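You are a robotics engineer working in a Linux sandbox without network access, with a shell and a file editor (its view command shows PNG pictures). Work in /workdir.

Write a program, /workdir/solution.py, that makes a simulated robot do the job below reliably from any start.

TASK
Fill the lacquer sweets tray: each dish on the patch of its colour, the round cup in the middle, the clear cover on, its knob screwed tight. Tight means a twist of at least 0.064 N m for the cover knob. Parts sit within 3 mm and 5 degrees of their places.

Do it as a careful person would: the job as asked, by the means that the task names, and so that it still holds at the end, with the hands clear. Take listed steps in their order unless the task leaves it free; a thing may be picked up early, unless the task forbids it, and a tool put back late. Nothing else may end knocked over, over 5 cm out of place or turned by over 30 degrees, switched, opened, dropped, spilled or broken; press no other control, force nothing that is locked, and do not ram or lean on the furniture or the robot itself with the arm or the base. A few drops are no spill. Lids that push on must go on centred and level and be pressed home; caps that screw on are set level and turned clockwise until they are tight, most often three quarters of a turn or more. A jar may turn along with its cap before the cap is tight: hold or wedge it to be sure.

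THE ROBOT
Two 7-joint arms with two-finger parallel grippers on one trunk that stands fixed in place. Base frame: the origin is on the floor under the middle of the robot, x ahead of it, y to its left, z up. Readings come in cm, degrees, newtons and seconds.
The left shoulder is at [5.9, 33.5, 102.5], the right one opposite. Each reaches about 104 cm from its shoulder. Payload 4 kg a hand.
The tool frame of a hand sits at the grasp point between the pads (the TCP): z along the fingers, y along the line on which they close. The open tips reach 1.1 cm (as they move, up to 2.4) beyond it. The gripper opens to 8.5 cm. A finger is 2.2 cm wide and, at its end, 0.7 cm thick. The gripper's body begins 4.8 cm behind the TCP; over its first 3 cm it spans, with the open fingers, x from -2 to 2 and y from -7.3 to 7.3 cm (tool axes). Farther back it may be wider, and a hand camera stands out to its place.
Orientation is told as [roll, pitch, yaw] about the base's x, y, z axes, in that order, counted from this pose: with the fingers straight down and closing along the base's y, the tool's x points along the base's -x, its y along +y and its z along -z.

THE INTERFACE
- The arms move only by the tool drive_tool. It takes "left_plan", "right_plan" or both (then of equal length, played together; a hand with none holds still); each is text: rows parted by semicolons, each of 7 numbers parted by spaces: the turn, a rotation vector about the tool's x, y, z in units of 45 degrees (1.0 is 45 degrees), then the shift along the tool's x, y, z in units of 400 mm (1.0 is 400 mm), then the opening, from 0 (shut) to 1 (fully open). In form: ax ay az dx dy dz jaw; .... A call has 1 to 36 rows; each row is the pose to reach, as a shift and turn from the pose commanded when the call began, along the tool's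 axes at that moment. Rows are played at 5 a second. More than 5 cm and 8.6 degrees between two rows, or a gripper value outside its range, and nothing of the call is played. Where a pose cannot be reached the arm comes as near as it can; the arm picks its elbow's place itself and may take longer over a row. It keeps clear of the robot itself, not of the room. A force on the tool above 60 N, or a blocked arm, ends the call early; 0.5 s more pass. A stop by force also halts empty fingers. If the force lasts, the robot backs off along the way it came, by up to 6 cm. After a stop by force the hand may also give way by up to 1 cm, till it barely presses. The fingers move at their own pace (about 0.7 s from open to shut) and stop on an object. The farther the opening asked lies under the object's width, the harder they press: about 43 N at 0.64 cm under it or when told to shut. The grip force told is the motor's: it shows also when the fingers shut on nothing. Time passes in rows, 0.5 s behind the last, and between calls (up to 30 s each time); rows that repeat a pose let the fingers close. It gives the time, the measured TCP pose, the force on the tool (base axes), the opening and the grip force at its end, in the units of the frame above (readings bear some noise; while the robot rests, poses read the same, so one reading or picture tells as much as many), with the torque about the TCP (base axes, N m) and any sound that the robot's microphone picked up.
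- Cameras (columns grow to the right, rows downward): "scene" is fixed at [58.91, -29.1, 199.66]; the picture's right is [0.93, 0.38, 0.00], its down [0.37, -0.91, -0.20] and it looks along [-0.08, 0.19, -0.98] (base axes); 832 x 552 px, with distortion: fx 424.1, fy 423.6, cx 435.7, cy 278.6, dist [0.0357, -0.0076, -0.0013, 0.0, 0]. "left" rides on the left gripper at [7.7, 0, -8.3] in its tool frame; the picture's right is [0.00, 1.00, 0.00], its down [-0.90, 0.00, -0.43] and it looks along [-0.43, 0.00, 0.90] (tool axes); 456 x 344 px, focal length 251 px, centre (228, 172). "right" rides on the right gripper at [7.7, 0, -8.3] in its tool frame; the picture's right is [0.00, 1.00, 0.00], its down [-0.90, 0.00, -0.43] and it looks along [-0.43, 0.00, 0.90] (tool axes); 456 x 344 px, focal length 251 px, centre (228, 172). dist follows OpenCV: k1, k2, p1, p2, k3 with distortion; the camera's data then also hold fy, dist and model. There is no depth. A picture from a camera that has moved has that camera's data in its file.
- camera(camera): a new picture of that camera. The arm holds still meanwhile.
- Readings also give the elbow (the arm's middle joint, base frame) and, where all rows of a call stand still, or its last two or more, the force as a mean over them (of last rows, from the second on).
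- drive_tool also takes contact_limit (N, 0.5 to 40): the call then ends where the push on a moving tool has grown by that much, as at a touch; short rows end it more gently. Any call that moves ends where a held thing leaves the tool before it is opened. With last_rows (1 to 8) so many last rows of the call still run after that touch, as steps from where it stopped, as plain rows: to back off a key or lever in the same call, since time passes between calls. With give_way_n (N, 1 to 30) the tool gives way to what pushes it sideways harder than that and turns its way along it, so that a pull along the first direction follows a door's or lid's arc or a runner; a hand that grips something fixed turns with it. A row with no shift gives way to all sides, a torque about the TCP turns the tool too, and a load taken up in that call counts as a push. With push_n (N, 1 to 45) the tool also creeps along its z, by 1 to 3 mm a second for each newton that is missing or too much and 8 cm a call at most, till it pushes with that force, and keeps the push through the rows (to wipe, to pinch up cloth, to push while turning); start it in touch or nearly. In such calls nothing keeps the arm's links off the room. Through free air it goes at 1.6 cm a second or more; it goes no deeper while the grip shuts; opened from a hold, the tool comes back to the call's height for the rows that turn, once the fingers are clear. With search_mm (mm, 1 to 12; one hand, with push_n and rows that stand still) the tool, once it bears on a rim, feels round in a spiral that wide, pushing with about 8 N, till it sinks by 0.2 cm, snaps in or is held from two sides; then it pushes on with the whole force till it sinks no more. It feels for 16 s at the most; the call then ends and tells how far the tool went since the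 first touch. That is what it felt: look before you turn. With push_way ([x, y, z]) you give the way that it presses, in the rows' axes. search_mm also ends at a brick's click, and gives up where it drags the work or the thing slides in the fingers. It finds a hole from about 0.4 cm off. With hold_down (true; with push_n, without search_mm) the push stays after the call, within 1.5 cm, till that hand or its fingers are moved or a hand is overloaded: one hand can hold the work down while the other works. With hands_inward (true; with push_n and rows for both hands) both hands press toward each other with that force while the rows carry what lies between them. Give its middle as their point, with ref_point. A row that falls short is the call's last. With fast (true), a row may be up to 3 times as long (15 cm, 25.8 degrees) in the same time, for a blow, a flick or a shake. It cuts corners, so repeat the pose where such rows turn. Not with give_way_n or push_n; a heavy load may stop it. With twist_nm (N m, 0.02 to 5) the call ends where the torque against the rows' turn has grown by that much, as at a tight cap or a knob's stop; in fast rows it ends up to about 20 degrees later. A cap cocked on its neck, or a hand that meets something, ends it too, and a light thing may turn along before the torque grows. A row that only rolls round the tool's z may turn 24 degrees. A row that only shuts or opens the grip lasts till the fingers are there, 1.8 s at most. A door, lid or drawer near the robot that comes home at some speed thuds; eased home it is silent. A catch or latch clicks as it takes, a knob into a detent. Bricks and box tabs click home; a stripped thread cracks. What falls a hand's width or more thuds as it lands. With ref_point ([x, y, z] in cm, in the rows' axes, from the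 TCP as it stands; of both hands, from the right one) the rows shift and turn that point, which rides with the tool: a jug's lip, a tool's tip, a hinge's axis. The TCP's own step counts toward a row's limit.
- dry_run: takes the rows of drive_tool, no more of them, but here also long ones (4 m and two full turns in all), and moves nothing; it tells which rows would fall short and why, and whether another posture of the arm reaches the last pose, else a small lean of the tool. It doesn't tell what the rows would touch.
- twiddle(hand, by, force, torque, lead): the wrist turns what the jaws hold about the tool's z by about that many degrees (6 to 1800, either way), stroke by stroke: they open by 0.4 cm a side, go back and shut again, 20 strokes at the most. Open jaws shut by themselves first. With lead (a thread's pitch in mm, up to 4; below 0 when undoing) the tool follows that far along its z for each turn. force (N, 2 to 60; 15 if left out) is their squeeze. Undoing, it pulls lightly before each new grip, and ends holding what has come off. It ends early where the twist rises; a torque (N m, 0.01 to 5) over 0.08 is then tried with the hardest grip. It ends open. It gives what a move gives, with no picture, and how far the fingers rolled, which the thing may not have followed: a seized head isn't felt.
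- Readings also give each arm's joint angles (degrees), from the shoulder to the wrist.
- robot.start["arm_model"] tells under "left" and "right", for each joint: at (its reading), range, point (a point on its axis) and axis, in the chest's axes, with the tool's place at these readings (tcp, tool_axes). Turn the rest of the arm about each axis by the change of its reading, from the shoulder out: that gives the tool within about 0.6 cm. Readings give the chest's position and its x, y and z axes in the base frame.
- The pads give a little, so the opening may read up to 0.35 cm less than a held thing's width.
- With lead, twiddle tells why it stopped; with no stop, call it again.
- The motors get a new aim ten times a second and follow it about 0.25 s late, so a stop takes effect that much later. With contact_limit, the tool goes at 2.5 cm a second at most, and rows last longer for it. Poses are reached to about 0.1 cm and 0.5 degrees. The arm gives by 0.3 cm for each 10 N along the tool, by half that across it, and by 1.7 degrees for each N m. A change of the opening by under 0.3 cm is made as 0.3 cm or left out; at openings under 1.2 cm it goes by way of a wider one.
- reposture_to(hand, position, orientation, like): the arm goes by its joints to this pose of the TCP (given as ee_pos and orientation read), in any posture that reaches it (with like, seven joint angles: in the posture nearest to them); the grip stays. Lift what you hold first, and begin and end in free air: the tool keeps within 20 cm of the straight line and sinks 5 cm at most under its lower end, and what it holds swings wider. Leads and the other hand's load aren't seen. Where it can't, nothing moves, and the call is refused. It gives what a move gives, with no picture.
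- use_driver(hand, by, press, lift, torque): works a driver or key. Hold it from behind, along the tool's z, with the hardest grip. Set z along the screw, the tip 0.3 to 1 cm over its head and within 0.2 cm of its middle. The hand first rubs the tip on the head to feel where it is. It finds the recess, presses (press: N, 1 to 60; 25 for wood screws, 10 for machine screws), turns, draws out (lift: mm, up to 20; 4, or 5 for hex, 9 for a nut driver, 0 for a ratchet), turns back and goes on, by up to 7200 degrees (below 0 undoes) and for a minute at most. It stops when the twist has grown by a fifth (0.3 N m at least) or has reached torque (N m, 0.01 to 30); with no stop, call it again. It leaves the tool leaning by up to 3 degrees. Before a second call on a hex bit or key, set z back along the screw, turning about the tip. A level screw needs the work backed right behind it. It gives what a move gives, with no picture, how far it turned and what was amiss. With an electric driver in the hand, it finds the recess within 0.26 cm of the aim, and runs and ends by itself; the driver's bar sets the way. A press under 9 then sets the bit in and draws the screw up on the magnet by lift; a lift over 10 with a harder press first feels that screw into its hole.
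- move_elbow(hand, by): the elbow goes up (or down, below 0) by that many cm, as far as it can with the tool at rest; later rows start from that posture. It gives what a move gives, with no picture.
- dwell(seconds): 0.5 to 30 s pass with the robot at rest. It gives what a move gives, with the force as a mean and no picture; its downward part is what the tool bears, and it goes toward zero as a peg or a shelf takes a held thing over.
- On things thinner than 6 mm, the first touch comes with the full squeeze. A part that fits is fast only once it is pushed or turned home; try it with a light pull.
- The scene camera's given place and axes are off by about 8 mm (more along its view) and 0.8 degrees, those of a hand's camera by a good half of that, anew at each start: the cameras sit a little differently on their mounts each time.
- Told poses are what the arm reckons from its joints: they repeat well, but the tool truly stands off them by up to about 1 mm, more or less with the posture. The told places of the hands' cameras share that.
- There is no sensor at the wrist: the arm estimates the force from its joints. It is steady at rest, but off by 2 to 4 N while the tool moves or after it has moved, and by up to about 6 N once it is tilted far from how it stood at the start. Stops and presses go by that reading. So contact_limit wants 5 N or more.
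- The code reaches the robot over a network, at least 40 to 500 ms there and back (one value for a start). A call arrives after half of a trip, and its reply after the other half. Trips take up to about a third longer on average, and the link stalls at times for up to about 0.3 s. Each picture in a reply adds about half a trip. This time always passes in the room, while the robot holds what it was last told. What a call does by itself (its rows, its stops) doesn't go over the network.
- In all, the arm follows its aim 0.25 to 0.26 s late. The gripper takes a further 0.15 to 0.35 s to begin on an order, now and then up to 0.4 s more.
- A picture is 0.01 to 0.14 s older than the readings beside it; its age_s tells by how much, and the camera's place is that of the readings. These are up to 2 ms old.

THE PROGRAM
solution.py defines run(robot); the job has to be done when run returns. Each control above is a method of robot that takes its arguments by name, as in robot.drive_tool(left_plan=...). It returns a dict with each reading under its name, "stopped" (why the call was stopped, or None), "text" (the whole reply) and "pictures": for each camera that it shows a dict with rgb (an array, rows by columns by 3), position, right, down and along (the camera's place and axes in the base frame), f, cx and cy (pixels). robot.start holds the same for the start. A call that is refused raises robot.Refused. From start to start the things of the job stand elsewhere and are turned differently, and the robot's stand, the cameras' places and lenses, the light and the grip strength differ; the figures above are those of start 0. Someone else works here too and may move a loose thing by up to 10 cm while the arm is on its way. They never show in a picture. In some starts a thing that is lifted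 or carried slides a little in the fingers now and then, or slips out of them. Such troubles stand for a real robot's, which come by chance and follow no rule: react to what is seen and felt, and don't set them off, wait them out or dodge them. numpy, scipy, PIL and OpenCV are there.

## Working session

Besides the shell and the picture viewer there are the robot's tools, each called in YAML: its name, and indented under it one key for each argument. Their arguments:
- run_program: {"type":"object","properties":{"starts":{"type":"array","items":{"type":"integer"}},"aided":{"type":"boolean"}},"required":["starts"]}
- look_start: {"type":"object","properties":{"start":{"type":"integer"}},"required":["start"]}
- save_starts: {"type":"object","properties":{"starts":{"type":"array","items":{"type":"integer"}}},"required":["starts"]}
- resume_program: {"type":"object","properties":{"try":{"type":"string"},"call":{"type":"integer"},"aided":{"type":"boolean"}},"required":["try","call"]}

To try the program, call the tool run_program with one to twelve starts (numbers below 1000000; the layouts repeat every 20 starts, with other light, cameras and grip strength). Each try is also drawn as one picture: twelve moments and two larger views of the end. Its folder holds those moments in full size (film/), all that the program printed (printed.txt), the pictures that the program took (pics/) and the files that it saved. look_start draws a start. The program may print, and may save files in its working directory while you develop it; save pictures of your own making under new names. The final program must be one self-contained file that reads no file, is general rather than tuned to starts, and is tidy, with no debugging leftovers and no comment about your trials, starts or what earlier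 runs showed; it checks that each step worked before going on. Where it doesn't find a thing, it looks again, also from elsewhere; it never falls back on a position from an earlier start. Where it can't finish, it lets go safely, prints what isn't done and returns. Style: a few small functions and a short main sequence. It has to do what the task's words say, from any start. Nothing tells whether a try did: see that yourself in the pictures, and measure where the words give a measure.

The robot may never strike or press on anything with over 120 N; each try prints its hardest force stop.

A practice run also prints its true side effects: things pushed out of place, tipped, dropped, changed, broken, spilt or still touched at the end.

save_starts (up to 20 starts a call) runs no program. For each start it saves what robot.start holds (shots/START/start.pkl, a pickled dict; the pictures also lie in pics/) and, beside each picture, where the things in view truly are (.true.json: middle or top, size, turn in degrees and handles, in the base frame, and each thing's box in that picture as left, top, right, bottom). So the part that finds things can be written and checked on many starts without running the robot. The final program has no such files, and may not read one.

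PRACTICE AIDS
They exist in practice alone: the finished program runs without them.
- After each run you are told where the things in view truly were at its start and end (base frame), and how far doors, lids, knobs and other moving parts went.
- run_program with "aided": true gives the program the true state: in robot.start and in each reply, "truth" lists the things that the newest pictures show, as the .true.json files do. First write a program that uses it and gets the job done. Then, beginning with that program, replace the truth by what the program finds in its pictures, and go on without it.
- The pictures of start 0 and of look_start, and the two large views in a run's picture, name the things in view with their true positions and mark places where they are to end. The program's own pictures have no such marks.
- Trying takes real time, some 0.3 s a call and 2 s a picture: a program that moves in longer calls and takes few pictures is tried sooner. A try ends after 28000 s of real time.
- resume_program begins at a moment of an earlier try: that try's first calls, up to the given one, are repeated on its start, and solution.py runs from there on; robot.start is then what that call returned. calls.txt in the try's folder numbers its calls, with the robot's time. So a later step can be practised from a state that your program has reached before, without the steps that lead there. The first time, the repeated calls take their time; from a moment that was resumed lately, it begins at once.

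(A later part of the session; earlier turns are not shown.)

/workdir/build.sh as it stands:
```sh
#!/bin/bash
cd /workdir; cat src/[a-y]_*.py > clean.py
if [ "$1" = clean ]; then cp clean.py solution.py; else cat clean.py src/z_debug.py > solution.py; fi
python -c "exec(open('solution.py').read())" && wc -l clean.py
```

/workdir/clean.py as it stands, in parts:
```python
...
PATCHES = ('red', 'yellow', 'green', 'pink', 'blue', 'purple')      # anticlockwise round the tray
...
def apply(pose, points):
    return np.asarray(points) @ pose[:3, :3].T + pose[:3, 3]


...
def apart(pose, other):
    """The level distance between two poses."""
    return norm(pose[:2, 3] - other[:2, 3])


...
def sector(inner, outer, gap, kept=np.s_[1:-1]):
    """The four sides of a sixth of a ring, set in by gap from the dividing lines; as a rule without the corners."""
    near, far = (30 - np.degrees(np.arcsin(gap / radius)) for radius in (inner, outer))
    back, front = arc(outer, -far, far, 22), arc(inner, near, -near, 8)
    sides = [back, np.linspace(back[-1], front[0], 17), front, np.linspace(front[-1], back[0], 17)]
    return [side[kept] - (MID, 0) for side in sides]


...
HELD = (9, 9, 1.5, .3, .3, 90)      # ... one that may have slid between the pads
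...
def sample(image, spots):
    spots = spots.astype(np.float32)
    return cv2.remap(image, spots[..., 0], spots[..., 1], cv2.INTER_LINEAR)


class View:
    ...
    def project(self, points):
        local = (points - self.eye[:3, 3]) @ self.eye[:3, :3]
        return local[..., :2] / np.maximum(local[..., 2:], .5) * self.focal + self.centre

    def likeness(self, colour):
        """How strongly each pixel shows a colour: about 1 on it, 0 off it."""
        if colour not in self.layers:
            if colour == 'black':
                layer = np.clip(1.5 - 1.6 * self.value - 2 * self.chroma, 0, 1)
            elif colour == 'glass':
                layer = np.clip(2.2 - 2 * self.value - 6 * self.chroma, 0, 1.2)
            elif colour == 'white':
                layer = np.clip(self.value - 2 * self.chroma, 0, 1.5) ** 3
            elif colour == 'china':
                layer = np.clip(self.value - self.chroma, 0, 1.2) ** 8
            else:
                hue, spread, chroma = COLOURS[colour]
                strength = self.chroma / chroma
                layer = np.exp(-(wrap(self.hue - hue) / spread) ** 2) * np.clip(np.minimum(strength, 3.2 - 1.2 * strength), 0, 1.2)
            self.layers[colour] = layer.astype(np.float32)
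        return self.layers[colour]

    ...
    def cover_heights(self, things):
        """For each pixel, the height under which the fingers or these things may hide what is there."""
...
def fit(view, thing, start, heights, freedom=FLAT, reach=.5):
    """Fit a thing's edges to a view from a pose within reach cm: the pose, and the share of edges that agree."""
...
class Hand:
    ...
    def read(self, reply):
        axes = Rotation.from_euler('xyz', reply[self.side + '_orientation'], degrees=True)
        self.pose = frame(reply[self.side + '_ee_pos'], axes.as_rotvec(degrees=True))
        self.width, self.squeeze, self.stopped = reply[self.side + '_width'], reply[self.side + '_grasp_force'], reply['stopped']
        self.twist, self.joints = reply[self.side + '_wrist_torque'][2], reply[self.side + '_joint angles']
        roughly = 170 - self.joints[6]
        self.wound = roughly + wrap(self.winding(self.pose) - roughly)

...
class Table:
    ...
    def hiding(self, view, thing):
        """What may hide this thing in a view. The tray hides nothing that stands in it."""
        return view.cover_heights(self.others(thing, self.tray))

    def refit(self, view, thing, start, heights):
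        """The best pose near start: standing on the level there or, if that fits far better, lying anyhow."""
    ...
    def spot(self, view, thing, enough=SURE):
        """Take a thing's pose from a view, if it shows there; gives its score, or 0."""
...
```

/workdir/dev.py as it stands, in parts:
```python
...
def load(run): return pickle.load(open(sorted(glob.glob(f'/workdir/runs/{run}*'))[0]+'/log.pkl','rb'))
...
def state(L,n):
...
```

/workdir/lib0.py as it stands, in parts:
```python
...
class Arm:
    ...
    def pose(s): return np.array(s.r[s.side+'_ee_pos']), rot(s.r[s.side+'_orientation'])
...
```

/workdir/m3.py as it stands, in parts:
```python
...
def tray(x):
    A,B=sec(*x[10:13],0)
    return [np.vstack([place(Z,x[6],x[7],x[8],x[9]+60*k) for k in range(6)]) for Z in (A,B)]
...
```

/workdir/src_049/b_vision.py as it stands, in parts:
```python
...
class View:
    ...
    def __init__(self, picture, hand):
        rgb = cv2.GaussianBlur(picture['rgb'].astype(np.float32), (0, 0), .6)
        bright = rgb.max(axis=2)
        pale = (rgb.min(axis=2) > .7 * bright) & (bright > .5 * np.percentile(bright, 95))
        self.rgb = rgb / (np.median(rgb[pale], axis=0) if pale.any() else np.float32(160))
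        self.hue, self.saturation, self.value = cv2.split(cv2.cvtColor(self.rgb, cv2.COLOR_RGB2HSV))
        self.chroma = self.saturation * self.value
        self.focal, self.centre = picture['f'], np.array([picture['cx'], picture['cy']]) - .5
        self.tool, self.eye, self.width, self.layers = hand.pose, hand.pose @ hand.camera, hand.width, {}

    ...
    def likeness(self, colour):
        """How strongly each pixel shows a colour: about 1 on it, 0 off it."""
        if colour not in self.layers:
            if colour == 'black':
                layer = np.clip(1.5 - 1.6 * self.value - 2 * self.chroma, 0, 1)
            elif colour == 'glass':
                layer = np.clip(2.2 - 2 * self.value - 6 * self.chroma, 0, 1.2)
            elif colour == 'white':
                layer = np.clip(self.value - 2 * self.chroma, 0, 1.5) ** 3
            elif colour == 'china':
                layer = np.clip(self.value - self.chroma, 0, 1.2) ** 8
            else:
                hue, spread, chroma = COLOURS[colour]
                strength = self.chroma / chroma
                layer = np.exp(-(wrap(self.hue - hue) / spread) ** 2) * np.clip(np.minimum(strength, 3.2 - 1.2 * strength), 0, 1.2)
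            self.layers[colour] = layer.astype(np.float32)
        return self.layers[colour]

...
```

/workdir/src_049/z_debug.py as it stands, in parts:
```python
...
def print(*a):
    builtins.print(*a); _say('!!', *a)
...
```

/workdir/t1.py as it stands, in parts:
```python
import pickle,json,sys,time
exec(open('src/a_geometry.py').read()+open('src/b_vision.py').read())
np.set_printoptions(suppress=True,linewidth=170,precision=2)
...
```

View /workdir/v/s.png

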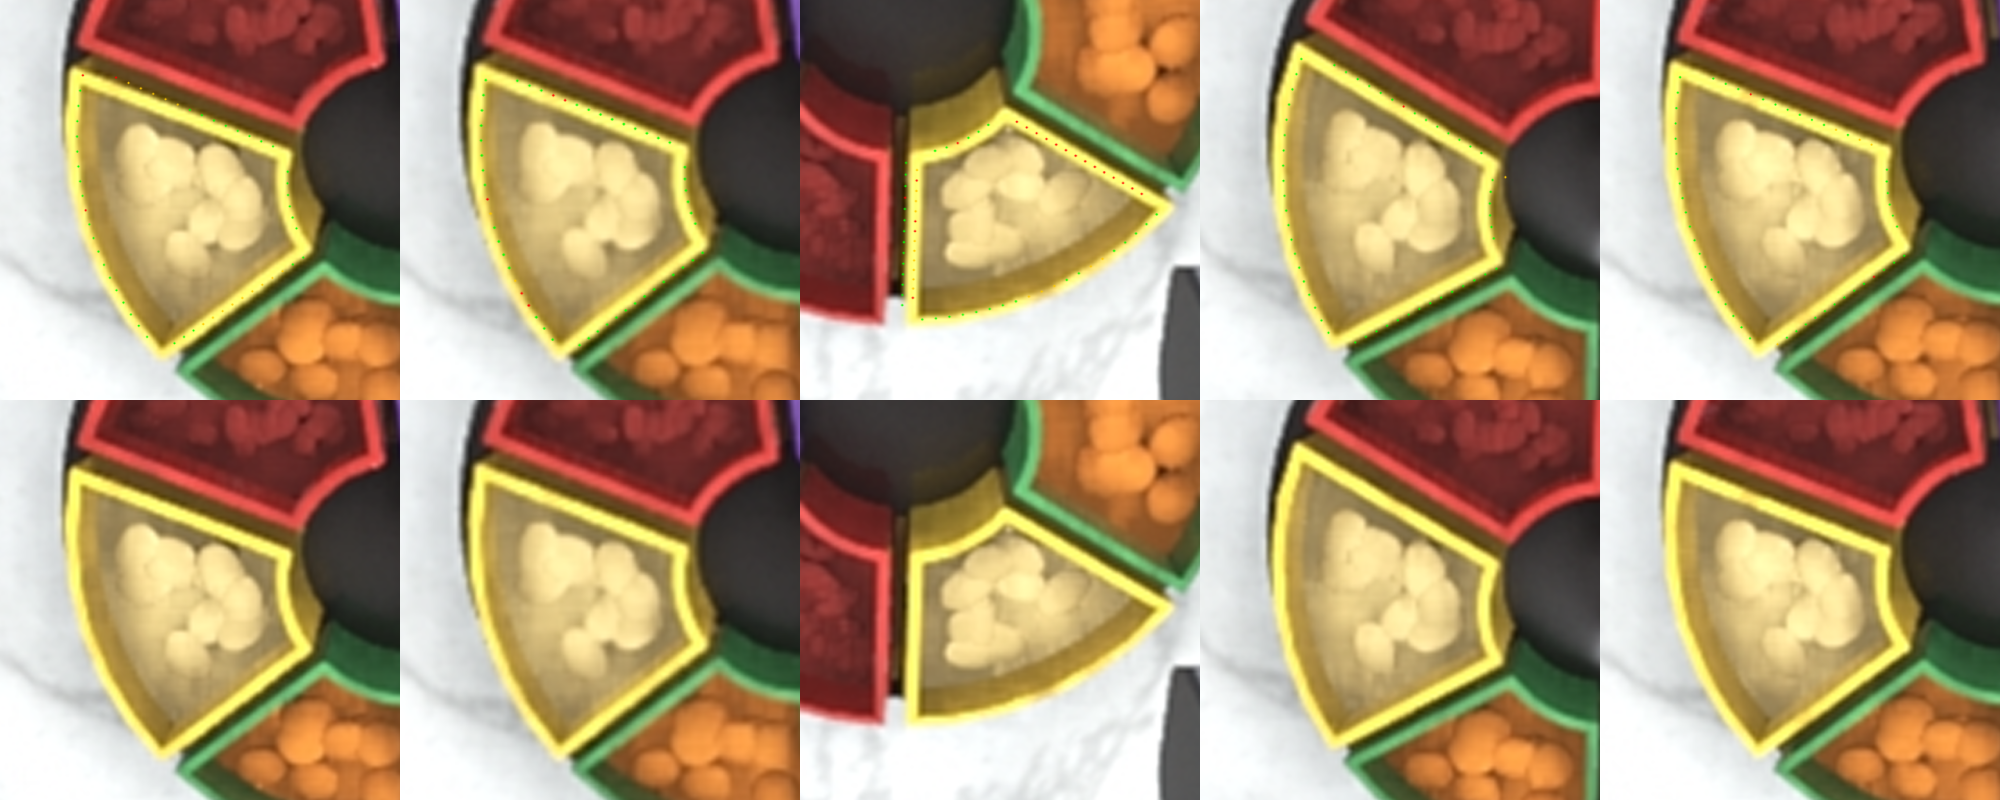

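```bash
cd /workdir; cat > t_y2.py <<'E'
from dev import *
L=load('049_start130')
for n in (180,192,202):
    t,v,k=state(L,n); t.spot(v,t.tray,.4)
    for g in t.dishes:
        if g.rest is None and g is not t.dishes[1]: continue
        pts=np.vstack(sector(3.25,8.4,.4)); pts=apply(t.tray.pose@g.seat,np.c_[pts,np.full(len(pts),3.)])
        sp=v.project(pts)[None]
        print(n,g.colour,np.median(sample(k['pic']['rgb'],sp)[0],0),'hue',np.median(sample(v.hue,sp)).round(),'chroma',np.median(sample(v.chroma,sp)).round(2),'like',np.median(sample(v.likeness(g.colour),sp)).round(2),'white',np.median((k['pic']['rgb']/np.maximum(v.rgb,1e-3)).reshape(-1,3),0))
E
python t_y2.py; nproc; cat t_stats.py | head -30
```

```text
180 red [231.  85.  80.] hue 2.0 chroma 0.6 like 1.08 white [246.19 249.16 250.29]
180 yellow [255.  248.5 115.5] hue 55.0 chroma 0.57 like 0.31 white [246.19 249.16 250.29]
180 green [134. 182. 120.] hue 114.0 chroma 0.25 like 0.54 white [246.19 249.16 250.29]
180 pink [252.  202.5 228.5] hue 332.0 chroma 0.19 like 0.5 white [246.19 249.16 250.29]
180 blue [ 91.5 129.  214.5] hue 223.0 chroma 0.45 like 0.92 white [246.19 249.16 250.29]
180 purple [145.5 102.  198.5] hue 269.0 chroma 0.37 like 0.97 white [246.19 249.16 250.29]
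192 red [230. 102.  98.] hue 2.0 chroma 0.5 like 0.9 white [253.86 254.34 254.39]
192 yellow [255.  252.  120.5] hue 57.0 chroma 0.52 like 0.17 white [253.86 254.34 254.39]
192 green [118.  176.  111.5] hue 114.0 chroma 0.25 like 0.61 white [253.86 254.34 254.39]
192 pink [251.5 199.  232.5] hue 322.0 chroma 0.2 like 0.25 white [253.86 254.34 254.39]
192 blue [ 91.  131.  223.5] hue 222.0 chroma 0.5 like 1.04 white [253.86 254.34 254.39]
192 purple [150.5 110.  200. ] hue 269.0 chroma 0.34 like 0.88 white [253.86 254.34 254.39]
202 red [207.5  70.   66.5] hue 2.0 chroma 0.67 like 1.19 white [210.17 212.64 212.74]
202 yellow [232.5 205.   84. ] hue 48.0 chroma 0.7 like 1.02 white [210.17 212.64 212.74]
202 green [110. 156. 102.] hue 124.0 chroma 0.19 like 0.58 white [210.17 212.64 212.74]
202 pink [76.5 74.  74.5] hue 331.0 chroma 0.05 like 0.04 white [210.17 212.64 212.74]
202 blue [ 75.  111.5 192.5] hue 222.0 chroma 0.52 like 1.08 white [210.17 212.64 212.74]
202 purple [129.5  88.5 179.5] hue 268.0 chroma 0.41 like 1.08 white [210.17 212.64 212.74]
2
from dev import *
import re
for r in sorted(glob.glob('runs/019_*')+glob.glob('runs/038_*')):
    L=pickle.load(open(r+'/log.pkl','rb')); t=Table(FakeRobot(L['start']))
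    print(r[5:], *[ (inv(h.camera)@c)[:3,3] for h,c in zip(t.hands,L['cameras'])])
    txt=open(r+'/debug.txt').read()
    seq={}
    for m in re.finditer(r'< review \w+ (.*)',txt):
        for n,x,y in re.findall(r'(\w\w\w)\((-?[\d.]+),(-?[\d.]+),',m.group(1)): seq.setdefault(n,[]).append(f'{float(x):.2f}')
    print('     ',' | '.join(k+' '+v[0]+' '+(v[1] if len(v)>1 else '')+' '+v[-1] for k,v in seq.items()))
```

```bash
cd /workdir; cat > t_rev.py <<'E'
# benchmark of the seat check on logged overhead views
from dev import *
import collections
from multiprocessing import Pool
def one(r):
    L=pickle.load(open(r+'/log.pkl','rb')); res=collections.defaultdict(list); white=[]
    for k in L['looks']:
        tp=k['poses']['tray']
        if tp is None or k['load'] or k['hand'][2,3]<98 or apart(k['hand'],tp)>3 or k['rests'].get('cover') is not None: continue
        seated=[i for i,c in enumerate(PATCHES) if k['rests'][c+' dish'] is not None]
        if not seated or apart(k['poses']['cover'],tp)<15: continue
        t,v,k=state(L,k['n']); t.solid,t.mapped=L['solid'],True
        if not t.spot(v,t.tray,.45): continue
        white.append(np.median(k['pic']['rgb']/np.maximum(v.rgb,1e-3)))
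        for i in seated+[6]*(k['rests']['cup'] is not None):
            g=t.things[1+i]; g.touched=True; seat=t.tray.pose@g.seat
            p,s=t.refit(v,g,seat,t.hiding(v,g)); res[g.name].append((*(inv(seat)@p)[:2,3],s,k['n']))
    return r[5:],max(white),dict(res)
if __name__=='__main__':
    runs=sorted(glob.glob('runs/04[349]_*'))+sorted(glob.glob('runs/05*'))
    out=Pool(2).map(one,runs); tot=collections.defaultdict(list)
    for r,w,res in out:
        bad=[]
        for name,a in res.items():
            a=np.array(a); d=norm(a[:,:2]-np.median(a[:,:2],0),axis=1); tot[name]+=list(np.c_[d,a[:,2],norm(a[:,:2],axis=1)])
            bad+=[f'{name[:3]}{int(x[3])}({x[0]:.2f},{x[1]:.2f} s{x[2]:.2f})' for x,e in zip(a,d) if e>.13 or x[2]<.7 or norm(x[:2])>.25]
        if bad or w>235: print(r,f'white {w:.0f}',*bad)
    for name,a in tot.items():
        a=np.array(a); print(name,len(a),f'rms {np.sqrt((a[:,0]**2).mean()):.3f} out {(a[:,0]>.13).sum()} score {a[:,1].mean():.3f} low {(a[:,1]<.75).sum()} far {(a[:,2]>.25).sum()}')
E
time python t_rev.py
```

```text
044_start107 white 203 pin141(0.20,-0.22 s1.00)
044_start120 white 236
049_start130 white 255 pin132(-0.15,-0.00 s0.68) pin185(-0.33,-0.19 s0.70) pin192(-0.13,-0.02 s0.54) pin223(-0.36,-0.08 s0.78) pin235(-0.20,0.02 s0.66) pin240(-0.32,-0.21 s0.66) pin262(-0.26,-0.01 s0.56)
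purple dish 308 rms 0.024 out 0 score 0.976 low 0 far 0
green dish 298 rms 0.030 out 0 score 0.969 low 0 far 0
red dish 221 rms 0.026 out 0 score 0.973 low 0 far 0
pink dish 241 rms 0.045 out 5 score 0.967 low 9 far 5
blue dish 160 rms 0.016 out 0 score 0.983 low 0 far 0
yellow dish 124 rms 0.023 out 0 score 0.991 low 0 far 0
cup 73 rms 0.011 out 0 score 1.000 low 0 far 0
real	0m15.739s
user	0m25.359s
sys	0m0.745s
```

```bash
cd /workdir; python - <<'E'
s=open('t_rev.py').read()
s=s.replace("if k['rests'][c+' dish'] is not None]","if k['rests'][c+' dish'] is not None or r.endswith('130') and c=='yellow' and k['n']>158]")
s=s.replace("        t,v,k=state(L,k['n']); t.solid","""        if WHITE and not r.endswith('130'):
            t,v,k=state(L,k['n']); w=np.median(k['pic']['rgb']/np.maximum(v.rgb,1e-3))
            k['pic']['rgb']=np.clip(k['pic']['rgb']*(WHITE/w),0,255).astype(np.uint8)
        t,v,k=state(L,k['n']); t.solid""")
s=s.replace("def one(r):","WHITE=int(sys.argv[1]) if len(sys.argv)>1 else 0\ndef one(r):")
s=s.replace("if bad or w>235: print(r,f'white {w:.0f}',*bad)","if bad and not WHITE: print(r,f'white {w:.0f}',*bad[:30])")
open('t_rev.py','w').write(s)
E
for w in 0 260 290; do echo == $w; python t_rev.py $w; done
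```

```text
== 0
044_start107 white 203 pin141(0.20,-0.22 s1.00)
049_start130 white 255 pin132(-0.15,-0.00 s0.68) pin185(-0.33,-0.19 s0.70) pin192(-0.13,-0.02 s0.54) pin223(-0.36,-0.08 s0.78) pin235(-0.20,0.02 s0.66) pin240(-0.32,-0.21 s0.66) pin262(-0.26,-0.01 s0.56) yel160(0.02,0.17 s0.72) yel162(0.03,0.17 s0.87) yel180(-0.27,-0.16 s0.69) yel182(-0.30,-0.06 s0.83) yel185(-0.36,0.14 s0.76) yel188(-0.02,-0.01 s0.68) yel192(-0.27,0.02 s0.47) yel194(-0.24,0.03 s0.49) yel197(-0.30,0.02 s0.96) yel199(-0.31,0.08 s0.50) yel218(-0.26,-0.09 s0.89) yel220(0.05,0.10 s0.72) yel223(-0.31,0.13 s0.69) yel226(-0.09,-0.05 s0.44) yel237(-0.01,-0.34 s0.73) yel240(-0.31,0.11 s0.58) yel243(-0.19,0.19 s0.56) yel262(-0.29,-0.12 s0.83) yel264(-0.28,-0.04 s0.89) yel267(0.09,-0.17 s0.56) yel270(0.00,-0.05 s0.72) yel292(-0.04,-0.29 s0.76) yel294(-0.33,-0.07 s0.81)
purple dish 308 rms 0.024 out 0 score 0.976 low 0 far 0
green dish 298 rms 0.030 out 0 score 0.969 low 0 far 0
red dish 221 rms 0.026 out 0 score 0.973 low 0 far 0
pink dish 241 rms 0.045 out 5 score 0.967 low 9 far 5
blue dish 160 rms 0.016 out 0 score 0.983 low 0 far 0
yellow dish 154 rms 0.089 out 22 score 0.932 low 20 far 17
cup 73 rms 0.011 out 0 score 1.000 low 0 far 0
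== 260
purple dish 308 rms 0.025 out 0 score 0.977 low 0 far 0
green dish 298 rms 0.029 out 0 score 0.970 low 0 far 0
red dish 221 rms 0.027 out 1 score 0.973 low 0 far 0
pink dish 241 rms 0.140 out 51 score 0.815 low 79 far 36
blue dish 160 rms 0.016 out 0 score 0.982 low 0 far 0
yellow dish 154 rms 0.140 out 46 score 0.748 low 80 far 106
cup 73 rms 0.013 out 0 score 0.999 low 0 far 0
== 290
purple dish 306 rms 0.030 out 0 score 0.977 low 0 far 1
green dish 296 rms 0.031 out 0 score 0.971 low 0 far 0
red dish 219 rms 0.034 out 3 score 0.959 low 3 far 2
pink dish 239 rms 0.215 out 125 score 0.724 low 141 far 96
blue dish 159 rms 0.017 out 0 score 0.981 low 0 far 0
yellow dish 152 rms 0.163 out 49 score 0.763 low 75 far 126
cup 72 rms 0.015 out 0 score 0.987 low 0 far 1
```

```bash
cd /workdir; python - <<'E'
def sub(f,a,b):
    s=open(f).read(); assert s.count(a)==1,(f,a,s.count(a)); open(f,'w').write(s.replace(a,b))
B='src/b_vision.py'
sub(B,"        self.chroma = self.saturation * self.value\n","        self.chroma, self.burnt = self.saturation * self.value, np.clip((bright - 235) / 15, 0, 1)\n")
sub(B,"""                strength = self.chroma / chroma
""","""                strength, spread = self.chroma / chroma * (1 + KC * self.burnt), spread * (1 + KH * self.burnt)
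""")
E
./build.sh; for k in "1.5 0" "2.5 0" "1.5 .4" "2.5 .4"; do set -- $k; sed "s/^import collections/import collections,dev; dev.KH,dev.KC=$1,$2/" t_rev.py > t_rev2.py; for w in 0 260 290; do echo "== KH $1 KC $2 white $w"; python t_rev2.py $w | grep "^pink\|^yel\|^red" | tr '\n' '|'; echo; done; done
```

```text
1174 clean.py
== KH 1.5 KC 0 white 0
red dish 221 rms 0.026 out 0 score 0.972 low 0 far 0|pink dish 241 rms 0.029 out 1 score 0.976 low 2 far 1|yellow dish 154 rms 0.036 out 2 score 0.954 low 11 far 0|
== KH 1.5 KC 0 white 260
red dish 221 rms 0.026 out 0 score 0.972 low 1 far 0|pink dish 241 rms 0.070 out 14 score 0.879 low 25 far 7|yellow dish 154 rms 0.074 out 14 score 0.780 low 63 far 5|
== KH 1.5 KC 0 white 290
red dish 221 rms 0.029 out 0 score 0.964 low 2 far 0|pink dish 241 rms 0.178 out 94 score 0.779 low 99 far 69|yellow dish 154 rms 0.134 out 26 score 0.688 low 113 far 54|
== KH 2.5 KC 0 white 0
red dish 221 rms 0.026 out 0 score 0.972 low 0 far 0|pink dish 241 rms 0.028 out 1 score 0.978 low 1 far 1|yellow dish 154 rms 0.032 out 0 score 0.977 low 1 far 0|
== KH 2.5 KC 0 white 260
red dish 221 rms 0.026 out 0 score 0.973 low 1 far 0|pink dish 241 rms 0.072 out 6 score 0.892 low 18 far 5|yellow dish 154 rms 0.057 out 7 score 0.846 low 32 far 1|
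== KH 2.5 KC 0 white 290
red dish 221 rms 0.028 out 0 score 0.963 low 3 far 0|pink dish 241 rms 0.164 out 78 score 0.790 low 84 far 60|yellow dish 154 rms 0.114 out 31 score 0.722 low 92 far 31|
== KH 1.5 KC .4 white 0
red dish 221 rms 0.026 out 0 score 0.974 low 0 far 0|pink dish 241 rms 0.026 out 1 score 0.990 low 0 far 1|yellow dish 154 rms 0.029 out 0 score 0.990 low 0 far 0|
== KH 1.5 KC .4 white 260
red dish 221 rms 0.024 out 0 score 0.977 low 0 far 0|pink dish 241 rms 0.035 out 1 score 0.950 low 4 far 1|yellow dish 154 rms 0.034 out 2 score 0.931 low 6 far 1|
== KH 1.5 KC .4 white 290
red dish 221 rms 0.023 out 0 score 0.979 low 0 far 0|pink dish 241 rms 0.146 out 62 score 0.810 low 79 far 44|yellow dish 154 rms 0.106 out 18 score 0.785 low 78 far 10|
== KH 2.5 KC .4 white 0
red dish 221 rms 0.026 out 0 score 0.973 low 0 far 0|pink dish 241 rms 0.026 out 1 score 0.991 low 0 far 1|yellow dish 154 rms 0.029 out 0 score 0.993 low 0 far 0|
== KH 2.5 KC .4 white 260
red dish 221 rms 0.025 out 0 score 0.977 low 0 far 0|pink dish 241 rms 0.033 out 1 score 0.964 low 1 far 1|yellow dish 154 rms 0.030 out 1 score 0.961 low 1 far 1|
== KH 2.5 KC .4 white 290
red dish 221 rms 0.023 out 0 score 0.979 low 0 far 0|pink dish 241 rms 0.158 out 43 score 0.826 low 73 far 35|yellow dish 154 rms 0.058 out 3 score 0.866 low 29 far 5|
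```

```bash
cd /workdir; for k in "2.5 .8" "4 .8" "3 1.2"; do set -- $k; sed "s/^import collections/import collections,dev; dev.KH,dev.KC=$1,$2/" t_rev.py > t_rev2.py; for w in 0 260 290; do echo "== KH $1 KC $2 white $w"; python t_rev2.py $w | grep "^pink\|^yel\|^red\|^blue\|^pur\|^gre" | sed 's/ dish [0-9]*//' | tr '\n' '|'; echo; done; done
```

```text
== KH 2.5 KC .8 white 0
purple rms 0.025 out 0 score 0.976 low 0 far 0|green rms 0.030 out 0 score 0.969 low 0 far 0|red rms 0.025 out 0 score 0.974 low 0 far 0|pink rms 0.026 out 1 score 0.992 low 0 far 1|blue rms 0.015 out 0 score 0.983 low 0 far 0|yellow rms 0.029 out 0 score 0.993 low 0 far 0|
== KH 2.5 KC .8 white 260
purple rms 0.028 out 0 score 0.975 low 0 far 0|green rms 0.031 out 0 score 0.969 low 0 far 0|red rms 0.025 out 0 score 0.975 low 1 far 0|pink rms 0.014 out 0 score 0.984 low 0 far 0|blue rms 0.016 out 0 score 0.983 low 0 far 0|yellow rms 0.029 out 0 score 0.977 low 0 far 0|
== KH 2.5 KC .8 white 290
purple rms 0.031 out 0 score 0.977 low 0 far 1|green rms 0.032 out 0 score 0.965 low 0 far 0|red rms 0.027 out 0 score 0.957 low 2 far 0|pink rms 0.107 out 26 score 0.868 low 41 far 18|blue rms 0.017 out 0 score 0.980 low 0 far 0|yellow rms 0.034 out 1 score 0.932 low 4 far 1|
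== KH 4 KC .8 white 0
purple rms 0.025 out 0 score 0.976 low 0 far 0|green rms 0.030 out 0 score 0.969 low 0 far 0|red rms 0.025 out 0 score 0.974 low 0 far 0|pink rms 0.026 out 1 score 0.992 low 0 far 1|blue rms 0.015 out 0 score 0.983 low 0 far 0|yellow rms 0.029 out 0 score 0.993 low 0 far 0|
== KH 4 KC .8 white 260
purple rms 0.028 out 0 score 0.975 low 0 far 0|green rms 0.031 out 0 score 0.968 low 0 far 0|red rms 0.025 out 0 score 0.974 low 1 far 0|pink rms 0.013 out 0 score 0.987 low 0 far 0|blue rms 0.016 out 0 score 0.983 low 0 far 0|yellow rms 0.028 out 0 score 0.983 low 0 far 0|
== KH 4 KC .8 white 290
purple rms 0.031 out 0 score 0.977 low 0 far 1|green rms 0.032 out 0 score 0.963 low 0 far 0|red rms 0.027 out 0 score 0.957 low 2 far 0|pink rms 0.117 out 24 score 0.884 low 31 far 16|blue rms 0.017 out 0 score 0.981 low 0 far 0|yellow rms 0.032 out 0 score 0.954 low 1 far 1|
== KH 3 KC 1.2 white 0
purple rms 0.025 out 0 score 0.976 low 0 far 0|green rms 0.030 out 0 score 0.969 low 0 far 0|red rms 0.025 out 0 score 0.974 low 0 far 0|pink rms 0.026 out 1 score 0.993 low 0 far 1|blue rms 0.016 out 0 score 0.983 low 0 far 0|yellow rms 0.032 out 0 score 0.988 low 0 far 0|
== KH 3 KC 1.2 white 260
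purple rms 0.028 out 0 score 0.972 low 2 far 0|green rms 0.032 out 0 score 0.963 low 0 far 0|red rms 0.026 out 0 score 0.968 low 0 far 0|pink rms 0.013 out 0 score 0.991 low 0 far 0|blue rms 0.016 out 0 score 0.982 low 0 far 0|yellow rms 0.035 out 1 score 0.970 low 0 far 0|
== KH 3 KC 1.2 white 290
purple rms 0.030 out 0 score 0.976 low 0 far 1|green rms 0.036 out 1 score 0.955 low 1 far 0|red rms 0.049 out 6 score 0.903 low 25 far 1|pink rms 0.093 out 12 score 0.904 low 25 far 10|blue rms 0.019 out 0 score 0.972 low 0 far 0|yellow rms 0.035 out 0 score 0.942 low 2 far 0|
```

```bash
cd /workdir; cp clean.py clean_k.py; python - <<'E'
def sub(f,a,b):
    s=open(f).read(); assert s.count(a)==1,(f,a,s.count(a)); open(f,'w').write(s.replace(a,b))
B='src/b_vision.py'
sub(B,"(1 + KC * self.burnt), spread * (1 + KH * self.burnt)","(1 + .8 * self.burnt), spread * (1 + 3 * self.burnt)")
sub(B,'''"""How strongly each pixel shows a colour: about 1 on it, 0 off it."""''','''"""How strongly each pixel shows a colour: about 1 on it, 0 off it. Overexposure pales it and shifts its hue."""''')
E
./build.sh; cat > t_exp.py <<'E'
from dev import *
import collections
from multiprocessing import Pool
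def one(r):
    L=pickle.load(open(r+'/log.pkl','rb')); res=[]; ws=[]
    for k,nxt in zip(L['looks'],L['looks'][1:]):
        if k['n']<56: continue
        t,v,k=state(L,k['n']); t.solid,t.mapped=L['solid'],True
        w=np.median(k['pic']['rgb']/np.maximum(v.rgb,1e-3)); ws.append(w); raw=k['pic']['rgb']
        if w>225: continue
        near=[x for x in t.things if x.pose is not None and nxt['poses'].get(x.name) is not None and apart(x.pose,k['hand'])<(8 if x is t.tray else 2)]
        views=[]
        for W in (None,'old',110,245,270):
            k['pic']['rgb']=raw if W in (None,'old') else np.clip(raw*(W/w),0,255).astype(np.uint8)
            u=state(L,k['n'])[1]
            if W=='old': u.burnt*=0
            views.append(u)
        for x in near:
            held=x.name==k['load']; H=v.cover_heights([]) if held else t.hiding(v,x)
            f=[fit(u,x,x.pose,H,HELD,.5) if held else t.refit(u,x,x.pose,H) for u in views]
            if max(f[0][1],f[1][1])<.55: continue
            res.append((x.name+' held'*held+' covered'*(k['rests'].get('cover') is not None and x is not t.cover),[(s,apart(p,f[1][0])) for p,s in f],r[-3:],k['n']))
    return res,(r[-3:],round(min(ws)),round(np.median(ws)),round(max(ws)))
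if __name__=='__main__':
    out=Pool(2).map(one,sorted(glob.glob('runs/049_*'))); tot=collections.defaultdict(list)
    print([w for _,w in out])
    for res,_ in out:
        for name,a,r,n in res: tot[name].append(a)
    print('columns: new, old, dark 110, 245, 270: mean score / n under .55 / n moved over .12')
    for name,a in sorted(tot.items()):
        a=np.array(a); print(f'{name:20}{len(a):4}',*[f'| {a[:,j,0].mean():.2f} {(a[:,j,0]<.55).sum():3} {(a[:,j,1]>.12).sum():3}' for j in range(5)])
E
time python t_exp.py
```

```text
1174 clean.py
[('121', 147, 171, 205), ('122', 123, 137, 170), ('123', 144, 176, 190), ('124', 119, 149, 177), ('125', 143, 163, 187), ('126', 110, 150, 185), ('127', 139, 162, 191), ('128', 131, 151, 186), ('129', 111, 144, 167), ('130', 181, 238, 255), ('131', 139, 178, 196), ('132', 121, 150, 171)]
columns: new, old, dark 110, 245, 270: mean score / n under .55 / n moved over .12
blue dish             16 | 1.00   0   0 | 1.00   0   0 | 1.00   0   0 | 0.99   0   0 | 0.99   0   0
blue dish held        28 | 0.99   0   0 | 0.99   0   0 | 0.99   0   0 | 0.99   0   0 | 0.99   0   0
cover                 87 | 0.87   0   0 | 0.87   0   0 | 0.87   0   0 | 0.87   0   0 | 0.78   1   1
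cover held            26 | 0.77   0   0 | 0.77   0   0 | 0.77   0   0 | 0.77   0   0 | 0.73   1   0
cup                   80 | 0.91   0   0 | 0.91   0   0 | 0.91   2   1 | 0.90   1   2 | 0.91   2   2
cup covered           21 | 0.91   0   0 | 0.91   0   0 | 0.90   1   0 | 0.90   1   0 | 0.89   1   0
cup held              25 | 0.91   0   0 | 0.91   0   0 | 0.91   0   0 | 0.90   0   0 | 0.90   0   0
green dish             9 | 0.98   0   0 | 0.98   0   0 | 0.97   0   0 | 0.98   0   0 | 0.97   0   0
green dish held       16 | 0.99   0   0 | 0.99   0   0 | 0.99   0   0 | 0.99   0   0 | 0.99   0   0
knob                  12 | 0.97   0   0 | 0.97   0   0 | 0.98   0   0 | 0.98   0   0 | 0.90   0   0
knob held             13 | 0.79   0   0 | 0.79   0   0 | 0.79   0   0 | 0.82   0   0 | 0.83   0   0
pink dish             14 | 1.00   0   0 | 1.00   0   0 | 1.00   0   0 | 0.98   0   0 | 0.97   0   0
pink dish held        22 | 1.00   0   0 | 1.00   0   0 | 1.00   0   0 | 0.97   1   1 | 0.98   0   0
purple dish            6 | 0.99   0   0 | 1.00   0   0 | 1.00   0   0 | 0.99   0   0 | 0.99   0   0
purple dish held      11 | 0.98   0   0 | 0.98   0   0 | 0.98   0   0 | 0.99   0   0 | 0.99   0   0
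red dish              11 | 0.97   0   0 | 0.97   0   0 | 0.97   0   0 | 0.96   0   0 | 0.98   0   0
red dish held         23 | 0.98   0   0 | 0.98   0   0 | 0.98   0   0 | 0.98   0   0 | 0.97   0   0
tray                 290 | 0.87   0   0 | 0.87   0   0 | 0.87   0   0 | 0.86   2   0 | 0.85   0   0
tray covered          23 | 0.89   0   0 | 0.89   0   0 | 0.90   0   0 | 0.90   0   0 | 0.92   0   0
yellow dish           13 | 0.98   0   0 | 0.98   0   0 | 0.97   0   0 | 0.97   0   0 | 0.98   0   0
yellow dish held      28 | 0.99   0   0 | 0.99   0   0 | 0.99   0   0 | 0.98   0   0 | 0.95   1   1
real	1m0.706s
user	1m58.537s
sys	0m0.436s
```

save_starts:
  starts: [200,201,202,203,204,205,206,207,208,209,210,211,212,213,214,215,216,217,218,219]

```text
shots/200: start.pkl, pics/000_scene.true.json, pics/000_right.true.json, pics/000_left.true.json
shots/201: start.pkl, pics/000_scene.true.json, pics/000_right.true.json, pics/000_left.true.json
shots/202: start.pkl, pics/000_scene.true.json, pics/000_right.true.json, pics/000_left.true.json
shots/203: start.pkl, pics/000_scene.true.json, pics/000_right.true.json, pics/000_left.true.json
shots/204: start.pkl, pics/000_scene.true.json, pics/000_right.true.json, pics/000_left.true.json
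shots/205: start.pkl, pics/000_scene.true.json, pics/000_right.true.json, pics/000_left.true.json
shots/206: start.pkl, pics/000_scene.true.json, pics/000_right.true.json, pics/000_left.true.json
shots/207: start.pkl, pics/000_scene.true.json, pics/000_right.true.json, pics/000_left.true.json
shots/208: start.pkl, pics/000_scene.true.json, pics/000_right.true.json, pics/000_left.true.json
shots/209: start.pkl, pics/000_scene.true.json, pics/000_right.true.json, pics/000_left.true.json
shots/210: start.pkl, pics/000_scene.true.json, pics/000_right.true.json, pics/000_left.true.json
shots/211: start.pkl, pics/000_scene.true.json, pics/000_right.true.json, pics/000_left.true.json
shots/212: start.pkl, pics/000_scene.true.json, pics/000_right.true.json, pics/000_left.true.json
shots/213: start.pkl, pics/000_scene.true.json, pics/000_right.true.json, pics/000_left.true.json
shots/214: start.pkl, pics/000_scene.true.json, pics/000_right.true.json, pics/000_left.true.json
shots/215: start.pkl, pics/000_scene.true.json, pics/000_right.true.json, pics/000_left.true.json
shots/216: start.pkl, pics/000_scene.true.json, pics/000_right.true.json, pics/000_left.true.json
shots/217: start.pkl, pics/000_scene.true.json, pics/000_right.true.json, pics/000_left.true.json
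shots/218: start.pkl, pics/000_scene.true.json, pics/000_right.true.json, pics/000_left.true.json
shots/219: start.pkl, pics/000_scene.true.json, pics/000_right.true.json, pics/000_left.true.json
```

```bash
cd /workdir; cat > t_cam.py <<'E'
from dev import *
rows=[]
def stats(tag,st):
    for side in ('left','right'):
        rgb=st['pictures'][side].get('rgb')
        if rgb is None: return
        f=rgb.astype(np.float32); b=f.max(2); pale=(f.min(2)>.7*b)&(b>.5*np.percentile(b,95)); w=np.median(f[pale],0)
        g=f.mean(2); lap=np.abs(g-cv2.GaussianBlur(g,(0,0),1.)); flat=cv2.erode(pale.astype(np.uint8),np.ones((7,7)))>0
        noise=np.median(np.abs(f-cv2.GaussianBlur(f,(0,0),1.5))[flat].mean(1))/w.mean()*100
        grad=lambda s:norm(np.gradient(cv2.GaussianBlur(g,(0,0),s)),axis=0); a,c=grad(.5),grad(2.); m=a>np.percentile(a,99.3)
        rows.append((tag+side[0],w.mean(),w[0]/w[2],w[1]/np.sqrt(w[0]*w[2]),noise,np.median(a[m]/c[m]),pale.mean()))
for r in sorted(glob.glob('runs/04[349]_*')+glob.glob('runs/05*')):
    stats('r'+r.split('start')[1],pickle.load(open(r+'/log.pkl','rb'))['start']) if glob.glob(r+'/log.pkl') else 0
nrun=len(rows)
for r in sorted(glob.glob('shots/*/start.pkl')):
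    if int(r.split('/')[1])>=200: stats(r.split('/')[1],pickle.load(open(r,'rb')))
A=np.array([r[1:] for r in rows]); print(len(rows)//2,'starts')
for j,name in enumerate(('white','r/b','g/rb','noise','sharp','pale')):
    o=np.argsort(A[:,j]); print(name,f'median {np.median(A[:,j]):.2f} run range {A[:nrun,j].min():.2f}-{A[:nrun,j].max():.2f} low',*[f'{rows[i][0]}:{A[i,j]:.2f}' for i in o[:5]],'high',*[f'{rows[i][0]}:{A[i,j]:.2f}' for i in o[::-1][:5]])
E
python t_cam.py
```

```text
56 starts
white median 166.17 run range 121.67-253.33 low r57l:121.67 r59l:131.67 206l:131.67 r56l:137.00 r59r:137.33 high 219r:255.00 r130l:253.33 r120l:226.00 r120r:212.33 215l:205.00
r/b median 0.99 run range 0.88-1.14 low 215r:0.84 r107r:0.88 r73l:0.88 r55r:0.90 211r:0.91 high r105l:1.14 213l:1.12 r80r:1.10 r57l:1.10 r102r:1.09
g/rb median 1.02 run range 1.00-1.06 low r80l:1.00 219r:1.00 214l:1.00 r59l:1.00 r130l:1.00 high r57l:1.06 r71r:1.05 212r:1.05 r68l:1.04 202r:1.04
noise median 0.78 run range 0.27-1.29 low 219r:0.16 r130l:0.27 r131l:0.46 r68r:0.51 r121r:0.52 high 217l:1.39 r59l:1.29 210l:1.27 r128l:1.23 r114l:1.22
sharp median 2.55 run range 1.87-3.33 low r73r:1.87 r102l:1.90 215r:1.94 r131l:1.94 r58r:1.97 high 214l:3.40 r126r:3.33 209l:3.33 207r:3.21 217l:3.21
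pale median 0.52 run range 0.17-0.70 low 207r:0.16 r106r:0.17 r115r:0.17 r124r:0.31 r64r:0.32 high r110l:0.70 r128l:0.69 r123l:0.68 r56r:0.68 r129l:0.68
```

save_starts:
  starts: [220,221,222,223,224,225,226,227,228,229,230,231,232,233,234,235,236,237,238,239]

```text
shots/220: start.pkl, pics/000_scene.true.json, pics/000_right.true.json, pics/000_left.true.json
shots/221: start.pkl, pics/000_scene.true.json, pics/000_right.true.json, pics/000_left.true.json
shots/222: start.pkl, pics/000_scene.true.json, pics/000_right.true.json, pics/000_left.true.json
shots/223: start.pkl, pics/000_scene.true.json, pics/000_right.true.json, pics/000_left.true.json
shots/224: start.pkl, pics/000_scene.true.json, pics/000_right.true.json, pics/000_left.true.json
shots/225: start.pkl, pics/000_scene.true.json, pics/000_right.true.json, pics/000_left.true.json
shots/226: start.pkl, pics/000_scene.true.json, pics/000_right.true.json, pics/000_left.true.json
shots/227: start.pkl, pics/000_scene.true.json, pics/000_right.true.json, pics/000_left.true.json
shots/228: start.pkl, pics/000_scene.true.json, pics/000_right.true.json, pics/000_left.true.json
shots/229: start.pkl, pics/000_scene.true.json, pics/000_right.true.json, pics/000_left.true.json
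shots/230: start.pkl, pics/000_scene.true.json, pics/000_right.true.json, pics/000_left.true.json
shots/231: start.pkl, pics/000_scene.true.json, pics/000_right.true.json, pics/000_left.true.json
shots/232: start.pkl, pics/000_scene.true.json, pics/000_right.true.json, pics/000_left.true.json
shots/233: start.pkl, pics/000_scene.true.json, pics/000_right.true.json, pics/000_left.true.json
shots/234: start.pkl, pics/000_scene.true.json, pics/000_right.true.json, pics/000_left.true.json
shots/235: start.pkl, pics/000_scene.true.json, pics/000_right.true.json, pics/000_left.true.json
shots/236: start.pkl, pics/000_scene.true.json, pics/000_right.true.json, pics/000_left.true.json
shots/237: start.pkl, pics/000_scene.true.json, pics/000_right.true.json, pics/000_left.true.json
shots/238: start.pkl, pics/000_scene.true.json, pics/000_right.true.json, pics/000_left.true.json
shots/239: start.pkl, pics/000_scene.true.json, pics/000_right.true.json, pics/000_left.true.json
```

save_starts:
  starts: [240,241,242,243,244,245,246,247,248,249,250,251,252,253,254,255,256,257,258,259]

```text
shots/240: start.pkl, pics/000_scene.true.json, pics/000_right.true.json, pics/000_left.true.json
shots/241: start.pkl, pics/000_scene.true.json, pics/000_right.true.json, pics/000_left.true.json
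shots/242: start.pkl, pics/000_scene.true.json, pics/000_right.true.json, pics/000_left.true.json
shots/243: start.pkl, pics/000_scene.true.json, pics/000_right.true.json, pics/000_left.true.json
shots/244: start.pkl, pics/000_scene.true.json, pics/000_right.true.json, pics/000_left.true.json
shots/245: start.pkl, pics/000_scene.true.json, pics/000_right.true.json, pics/000_left.true.json
shots/246: start.pkl, pics/000_scene.true.json, pics/000_right.true.json, pics/000_left.true.json
shots/247: start.pkl, pics/000_scene.true.json, pics/000_right.true.json, pics/000_left.true.json
shots/248: start.pkl, pics/000_scene.true.json, pics/000_right.true.json, pics/000_left.true.json
shots/249: start.pkl, pics/000_scene.true.json, pics/000_right.true.json, pics/000_left.true.json
shots/250: start.pkl, pics/000_scene.true.json, pics/000_right.true.json, pics/000_left.true.json
shots/251: start.pkl, pics/000_scene.true.json, pics/000_right.true.json, pics/000_left.true.json
shots/252: start.pkl, pics/000_scene.true.json, pics/000_right.true.json, pics/000_left.true.json
shots/253: start.pkl, pics/000_scene.true.json, pics/000_right.true.json, pics/000_left.true.json
shots/254: start.pkl, pics/000_scene.true.json, pics/000_right.true.json, pics/000_left.true.json
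shots/255: start.pkl, pics/000_scene.true.json, pics/000_right.true.json, pics/000_left.true.json
shots/256: start.pkl, pics/000_scene.true.json, pics/000_right.true.json, pics/000_left.true.json
shots/257: start.pkl, pics/000_scene.true.json, pics/000_right.true.json, pics/000_left.true.json
shots/258: start.pkl, pics/000_scene.true.json, pics/000_right.true.json, pics/000_left.true.json
shots/259: start.pkl, pics/000_scene.true.json, pics/000_right.true.json, pics/000_left.true.json
```

save_starts:
  starts: [260,261,262,263,264,265,266,267,268,269,270,271,272,273,274,275,276,277,278,279]

```text
shots/260: start.pkl, pics/000_scene.true.json, pics/000_right.true.json, pics/000_left.true.json
shots/261: start.pkl, pics/000_scene.true.json, pics/000_right.true.json, pics/000_left.true.json
shots/262: start.pkl, pics/000_scene.true.json, pics/000_right.true.json, pics/000_left.true.json
shots/263: start.pkl, pics/000_scene.true.json, pics/000_right.true.json, pics/000_left.true.json
shots/264: start.pkl, pics/000_scene.true.json, pics/000_right.true.json, pics/000_left.true.json
shots/265: start.pkl, pics/000_scene.true.json, pics/000_right.true.json, pics/000_left.true.json
shots/266: start.pkl, pics/000_scene.true.json, pics/000_right.true.json, pics/000_left.true.json
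shots/267: start.pkl, pics/000_scene.true.json, pics/000_right.true.json, pics/000_left.true.json
shots/268: start.pkl, pics/000_scene.true.json, pics/000_right.true.json, pics/000_left.true.json
shots/269: start.pkl, pics/000_scene.true.json, pics/000_right.true.json, pics/000_left.true.json
shots/270: start.pkl, pics/000_scene.true.json, pics/000_right.true.json, pics/000_left.true.json
shots/271: start.pkl, pics/000_scene.true.json, pics/000_right.true.json, pics/000_left.true.json
shots/272: start.pkl, pics/000_scene.true.json, pics/000_right.true.json, pics/000_left.true.json
shots/273: start.pkl, pics/000_scene.true.json, pics/000_right.true.json, pics/000_left.true.json
shots/274: start.pkl, pics/000_scene.true.json, pics/000_right.true.json, pics/000_left.true.json
shots/275: start.pkl, pics/000_scene.true.json, pics/000_right.true.json, pics/000_left.true.json
shots/276: start.pkl, pics/000_scene.true.json, pics/000_right.true.json, pics/000_left.true.json
shots/277: start.pkl, pics/000_scene.true.json, pics/000_right.true.json, pics/000_left.true.json
shots/278: start.pkl, pics/000_scene.true.json, pics/000_right.true.json, pics/000_left.true.json
shots/279: start.pkl, pics/000_scene.true.json, pics/000_right.true.json, pics/000_left.true.json
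```

save_starts:
  starts: [280,281,282,283,284,285,286,287,288,289,290,291,292,293,294,295,296,297,298,299]

```text
shots/280: start.pkl, pics/000_scene.true.json, pics/000_right.true.json, pics/000_left.true.json
shots/281: start.pkl, pics/000_scene.true.json, pics/000_right.true.json, pics/000_left.true.json
shots/282: start.pkl, pics/000_scene.true.json, pics/000_right.true.json, pics/000_left.true.json
shots/283: start.pkl, pics/000_scene.true.json, pics/000_right.true.json, pics/000_left.true.json
shots/284: start.pkl, pics/000_scene.true.json, pics/000_right.true.json, pics/000_left.true.json
shots/285: start.pkl, pics/000_scene.true.json, pics/000_right.true.json, pics/000_left.true.json
shots/286: start.pkl, pics/000_scene.true.json, pics/000_right.true.json, pics/000_left.true.json
shots/287: start.pkl, pics/000_scene.true.json, pics/000_right.true.json, pics/000_left.true.json
shots/288: start.pkl, pics/000_scene.true.json, pics/000_right.true.json, pics/000_left.true.json
shots/289: start.pkl, pics/000_scene.true.json, pics/000_right.true.json, pics/000_left.true.json
shots/290: start.pkl, pics/000_scene.true.json, pics/000_right.true.json, pics/000_left.true.json
shots/291: start.pkl, pics/000_scene.true.json, pics/000_right.true.json, pics/000_left.true.json
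shots/292: start.pkl, pics/000_scene.true.json, pics/000_right.true.json, pics/000_left.true.json
shots/293: start.pkl, pics/000_scene.true.json, pics/000_right.true.json, pics/000_left.true.json
shots/294: start.pkl, pics/000_scene.true.json, pics/000_right.true.json, pics/000_left.true.json
shots/295: start.pkl, pics/000_scene.true.json, pics/000_right.true.json, pics/000_left.true.json
shots/296: start.pkl, pics/000_scene.true.json, pics/000_right.true.json, pics/000_left.true.json
shots/297: start.pkl, pics/000_scene.true.json, pics/000_right.true.json, pics/000_left.true.json
shots/298: start.pkl, pics/000_scene.true.json, pics/000_right.true.json, pics/000_left.true.json
shots/299: start.pkl, pics/000_scene.true.json, pics/000_right.true.json, pics/000_left.true.json
```

```bash
cd /workdir; sed -i 's/o\[:5\]/o[:6]/; s/o\[::-1\]\[:5\]/o[::-1][:9]/' t_cam.py; python t_cam.py
```

```text
136 starts
white median 165.67 run range 121.67-253.33 low r57l:121.67 251l:123.00 241r:125.67 261r:130.00 257r:131.33 206l:131.67 high 219r:255.00 r130l:253.33 r120l:226.00 235l:214.00 r120r:212.33 284l:206.33 215l:205.00 207r:201.67 287l:196.00
r/b median 0.99 run range 0.88-1.14 low 231r:0.82 297l:0.82 215r:0.84 266l:0.86 264r:0.87 278r:0.88 high r105l:1.14 213l:1.12 289r:1.11 r80r:1.10 r57l:1.10 r102r:1.09 246r:1.09 203r:1.09 r124r:1.08
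g/rb median 1.02 run range 1.00-1.06 low 282l:0.99 234r:0.99 249l:1.00 295l:1.00 239l:1.00 261l:1.00 high r57l:1.06 259r:1.05 222l:1.05 r71r:1.05 212r:1.05 290r:1.05 256l:1.05 r68l:1.04 262l:1.04
noise median 0.78 run range 0.27-1.29 low 219r:0.16 r130l:0.27 r131l:0.46 284r:0.49 254r:0.49 r68r:0.51 high 217l:1.39 276r:1.32 257r:1.31 r59l:1.29 292r:1.27 210l:1.27 224r:1.26 279l:1.26 r128l:1.23
sharp median 2.53 run range 1.87-3.33 low 235r:1.83 222r:1.85 262r:1.86 226r:1.87 r73r:1.87 227l:1.89 high 276r:3.47 214l:3.40 279l:3.34 264r:3.34 r126r:3.33 209l:3.33 263l:3.30 261r:3.29 299r:3.23
pale median 0.53 run range 0.17-0.70 low 207r:0.16 r106r:0.17 r115r:0.17 247r:0.18 r124r:0.31 246r:0.31 high 250l:0.73 243l:0.72 263r:0.71 r110l:0.70 241r:0.70 254l:0.69 229l:0.69 r128l:0.69 223r:0.69
```

```bash
cd /workdir; ./build.sh; cp -r src src_050
```

```text
1174 clean.py
```

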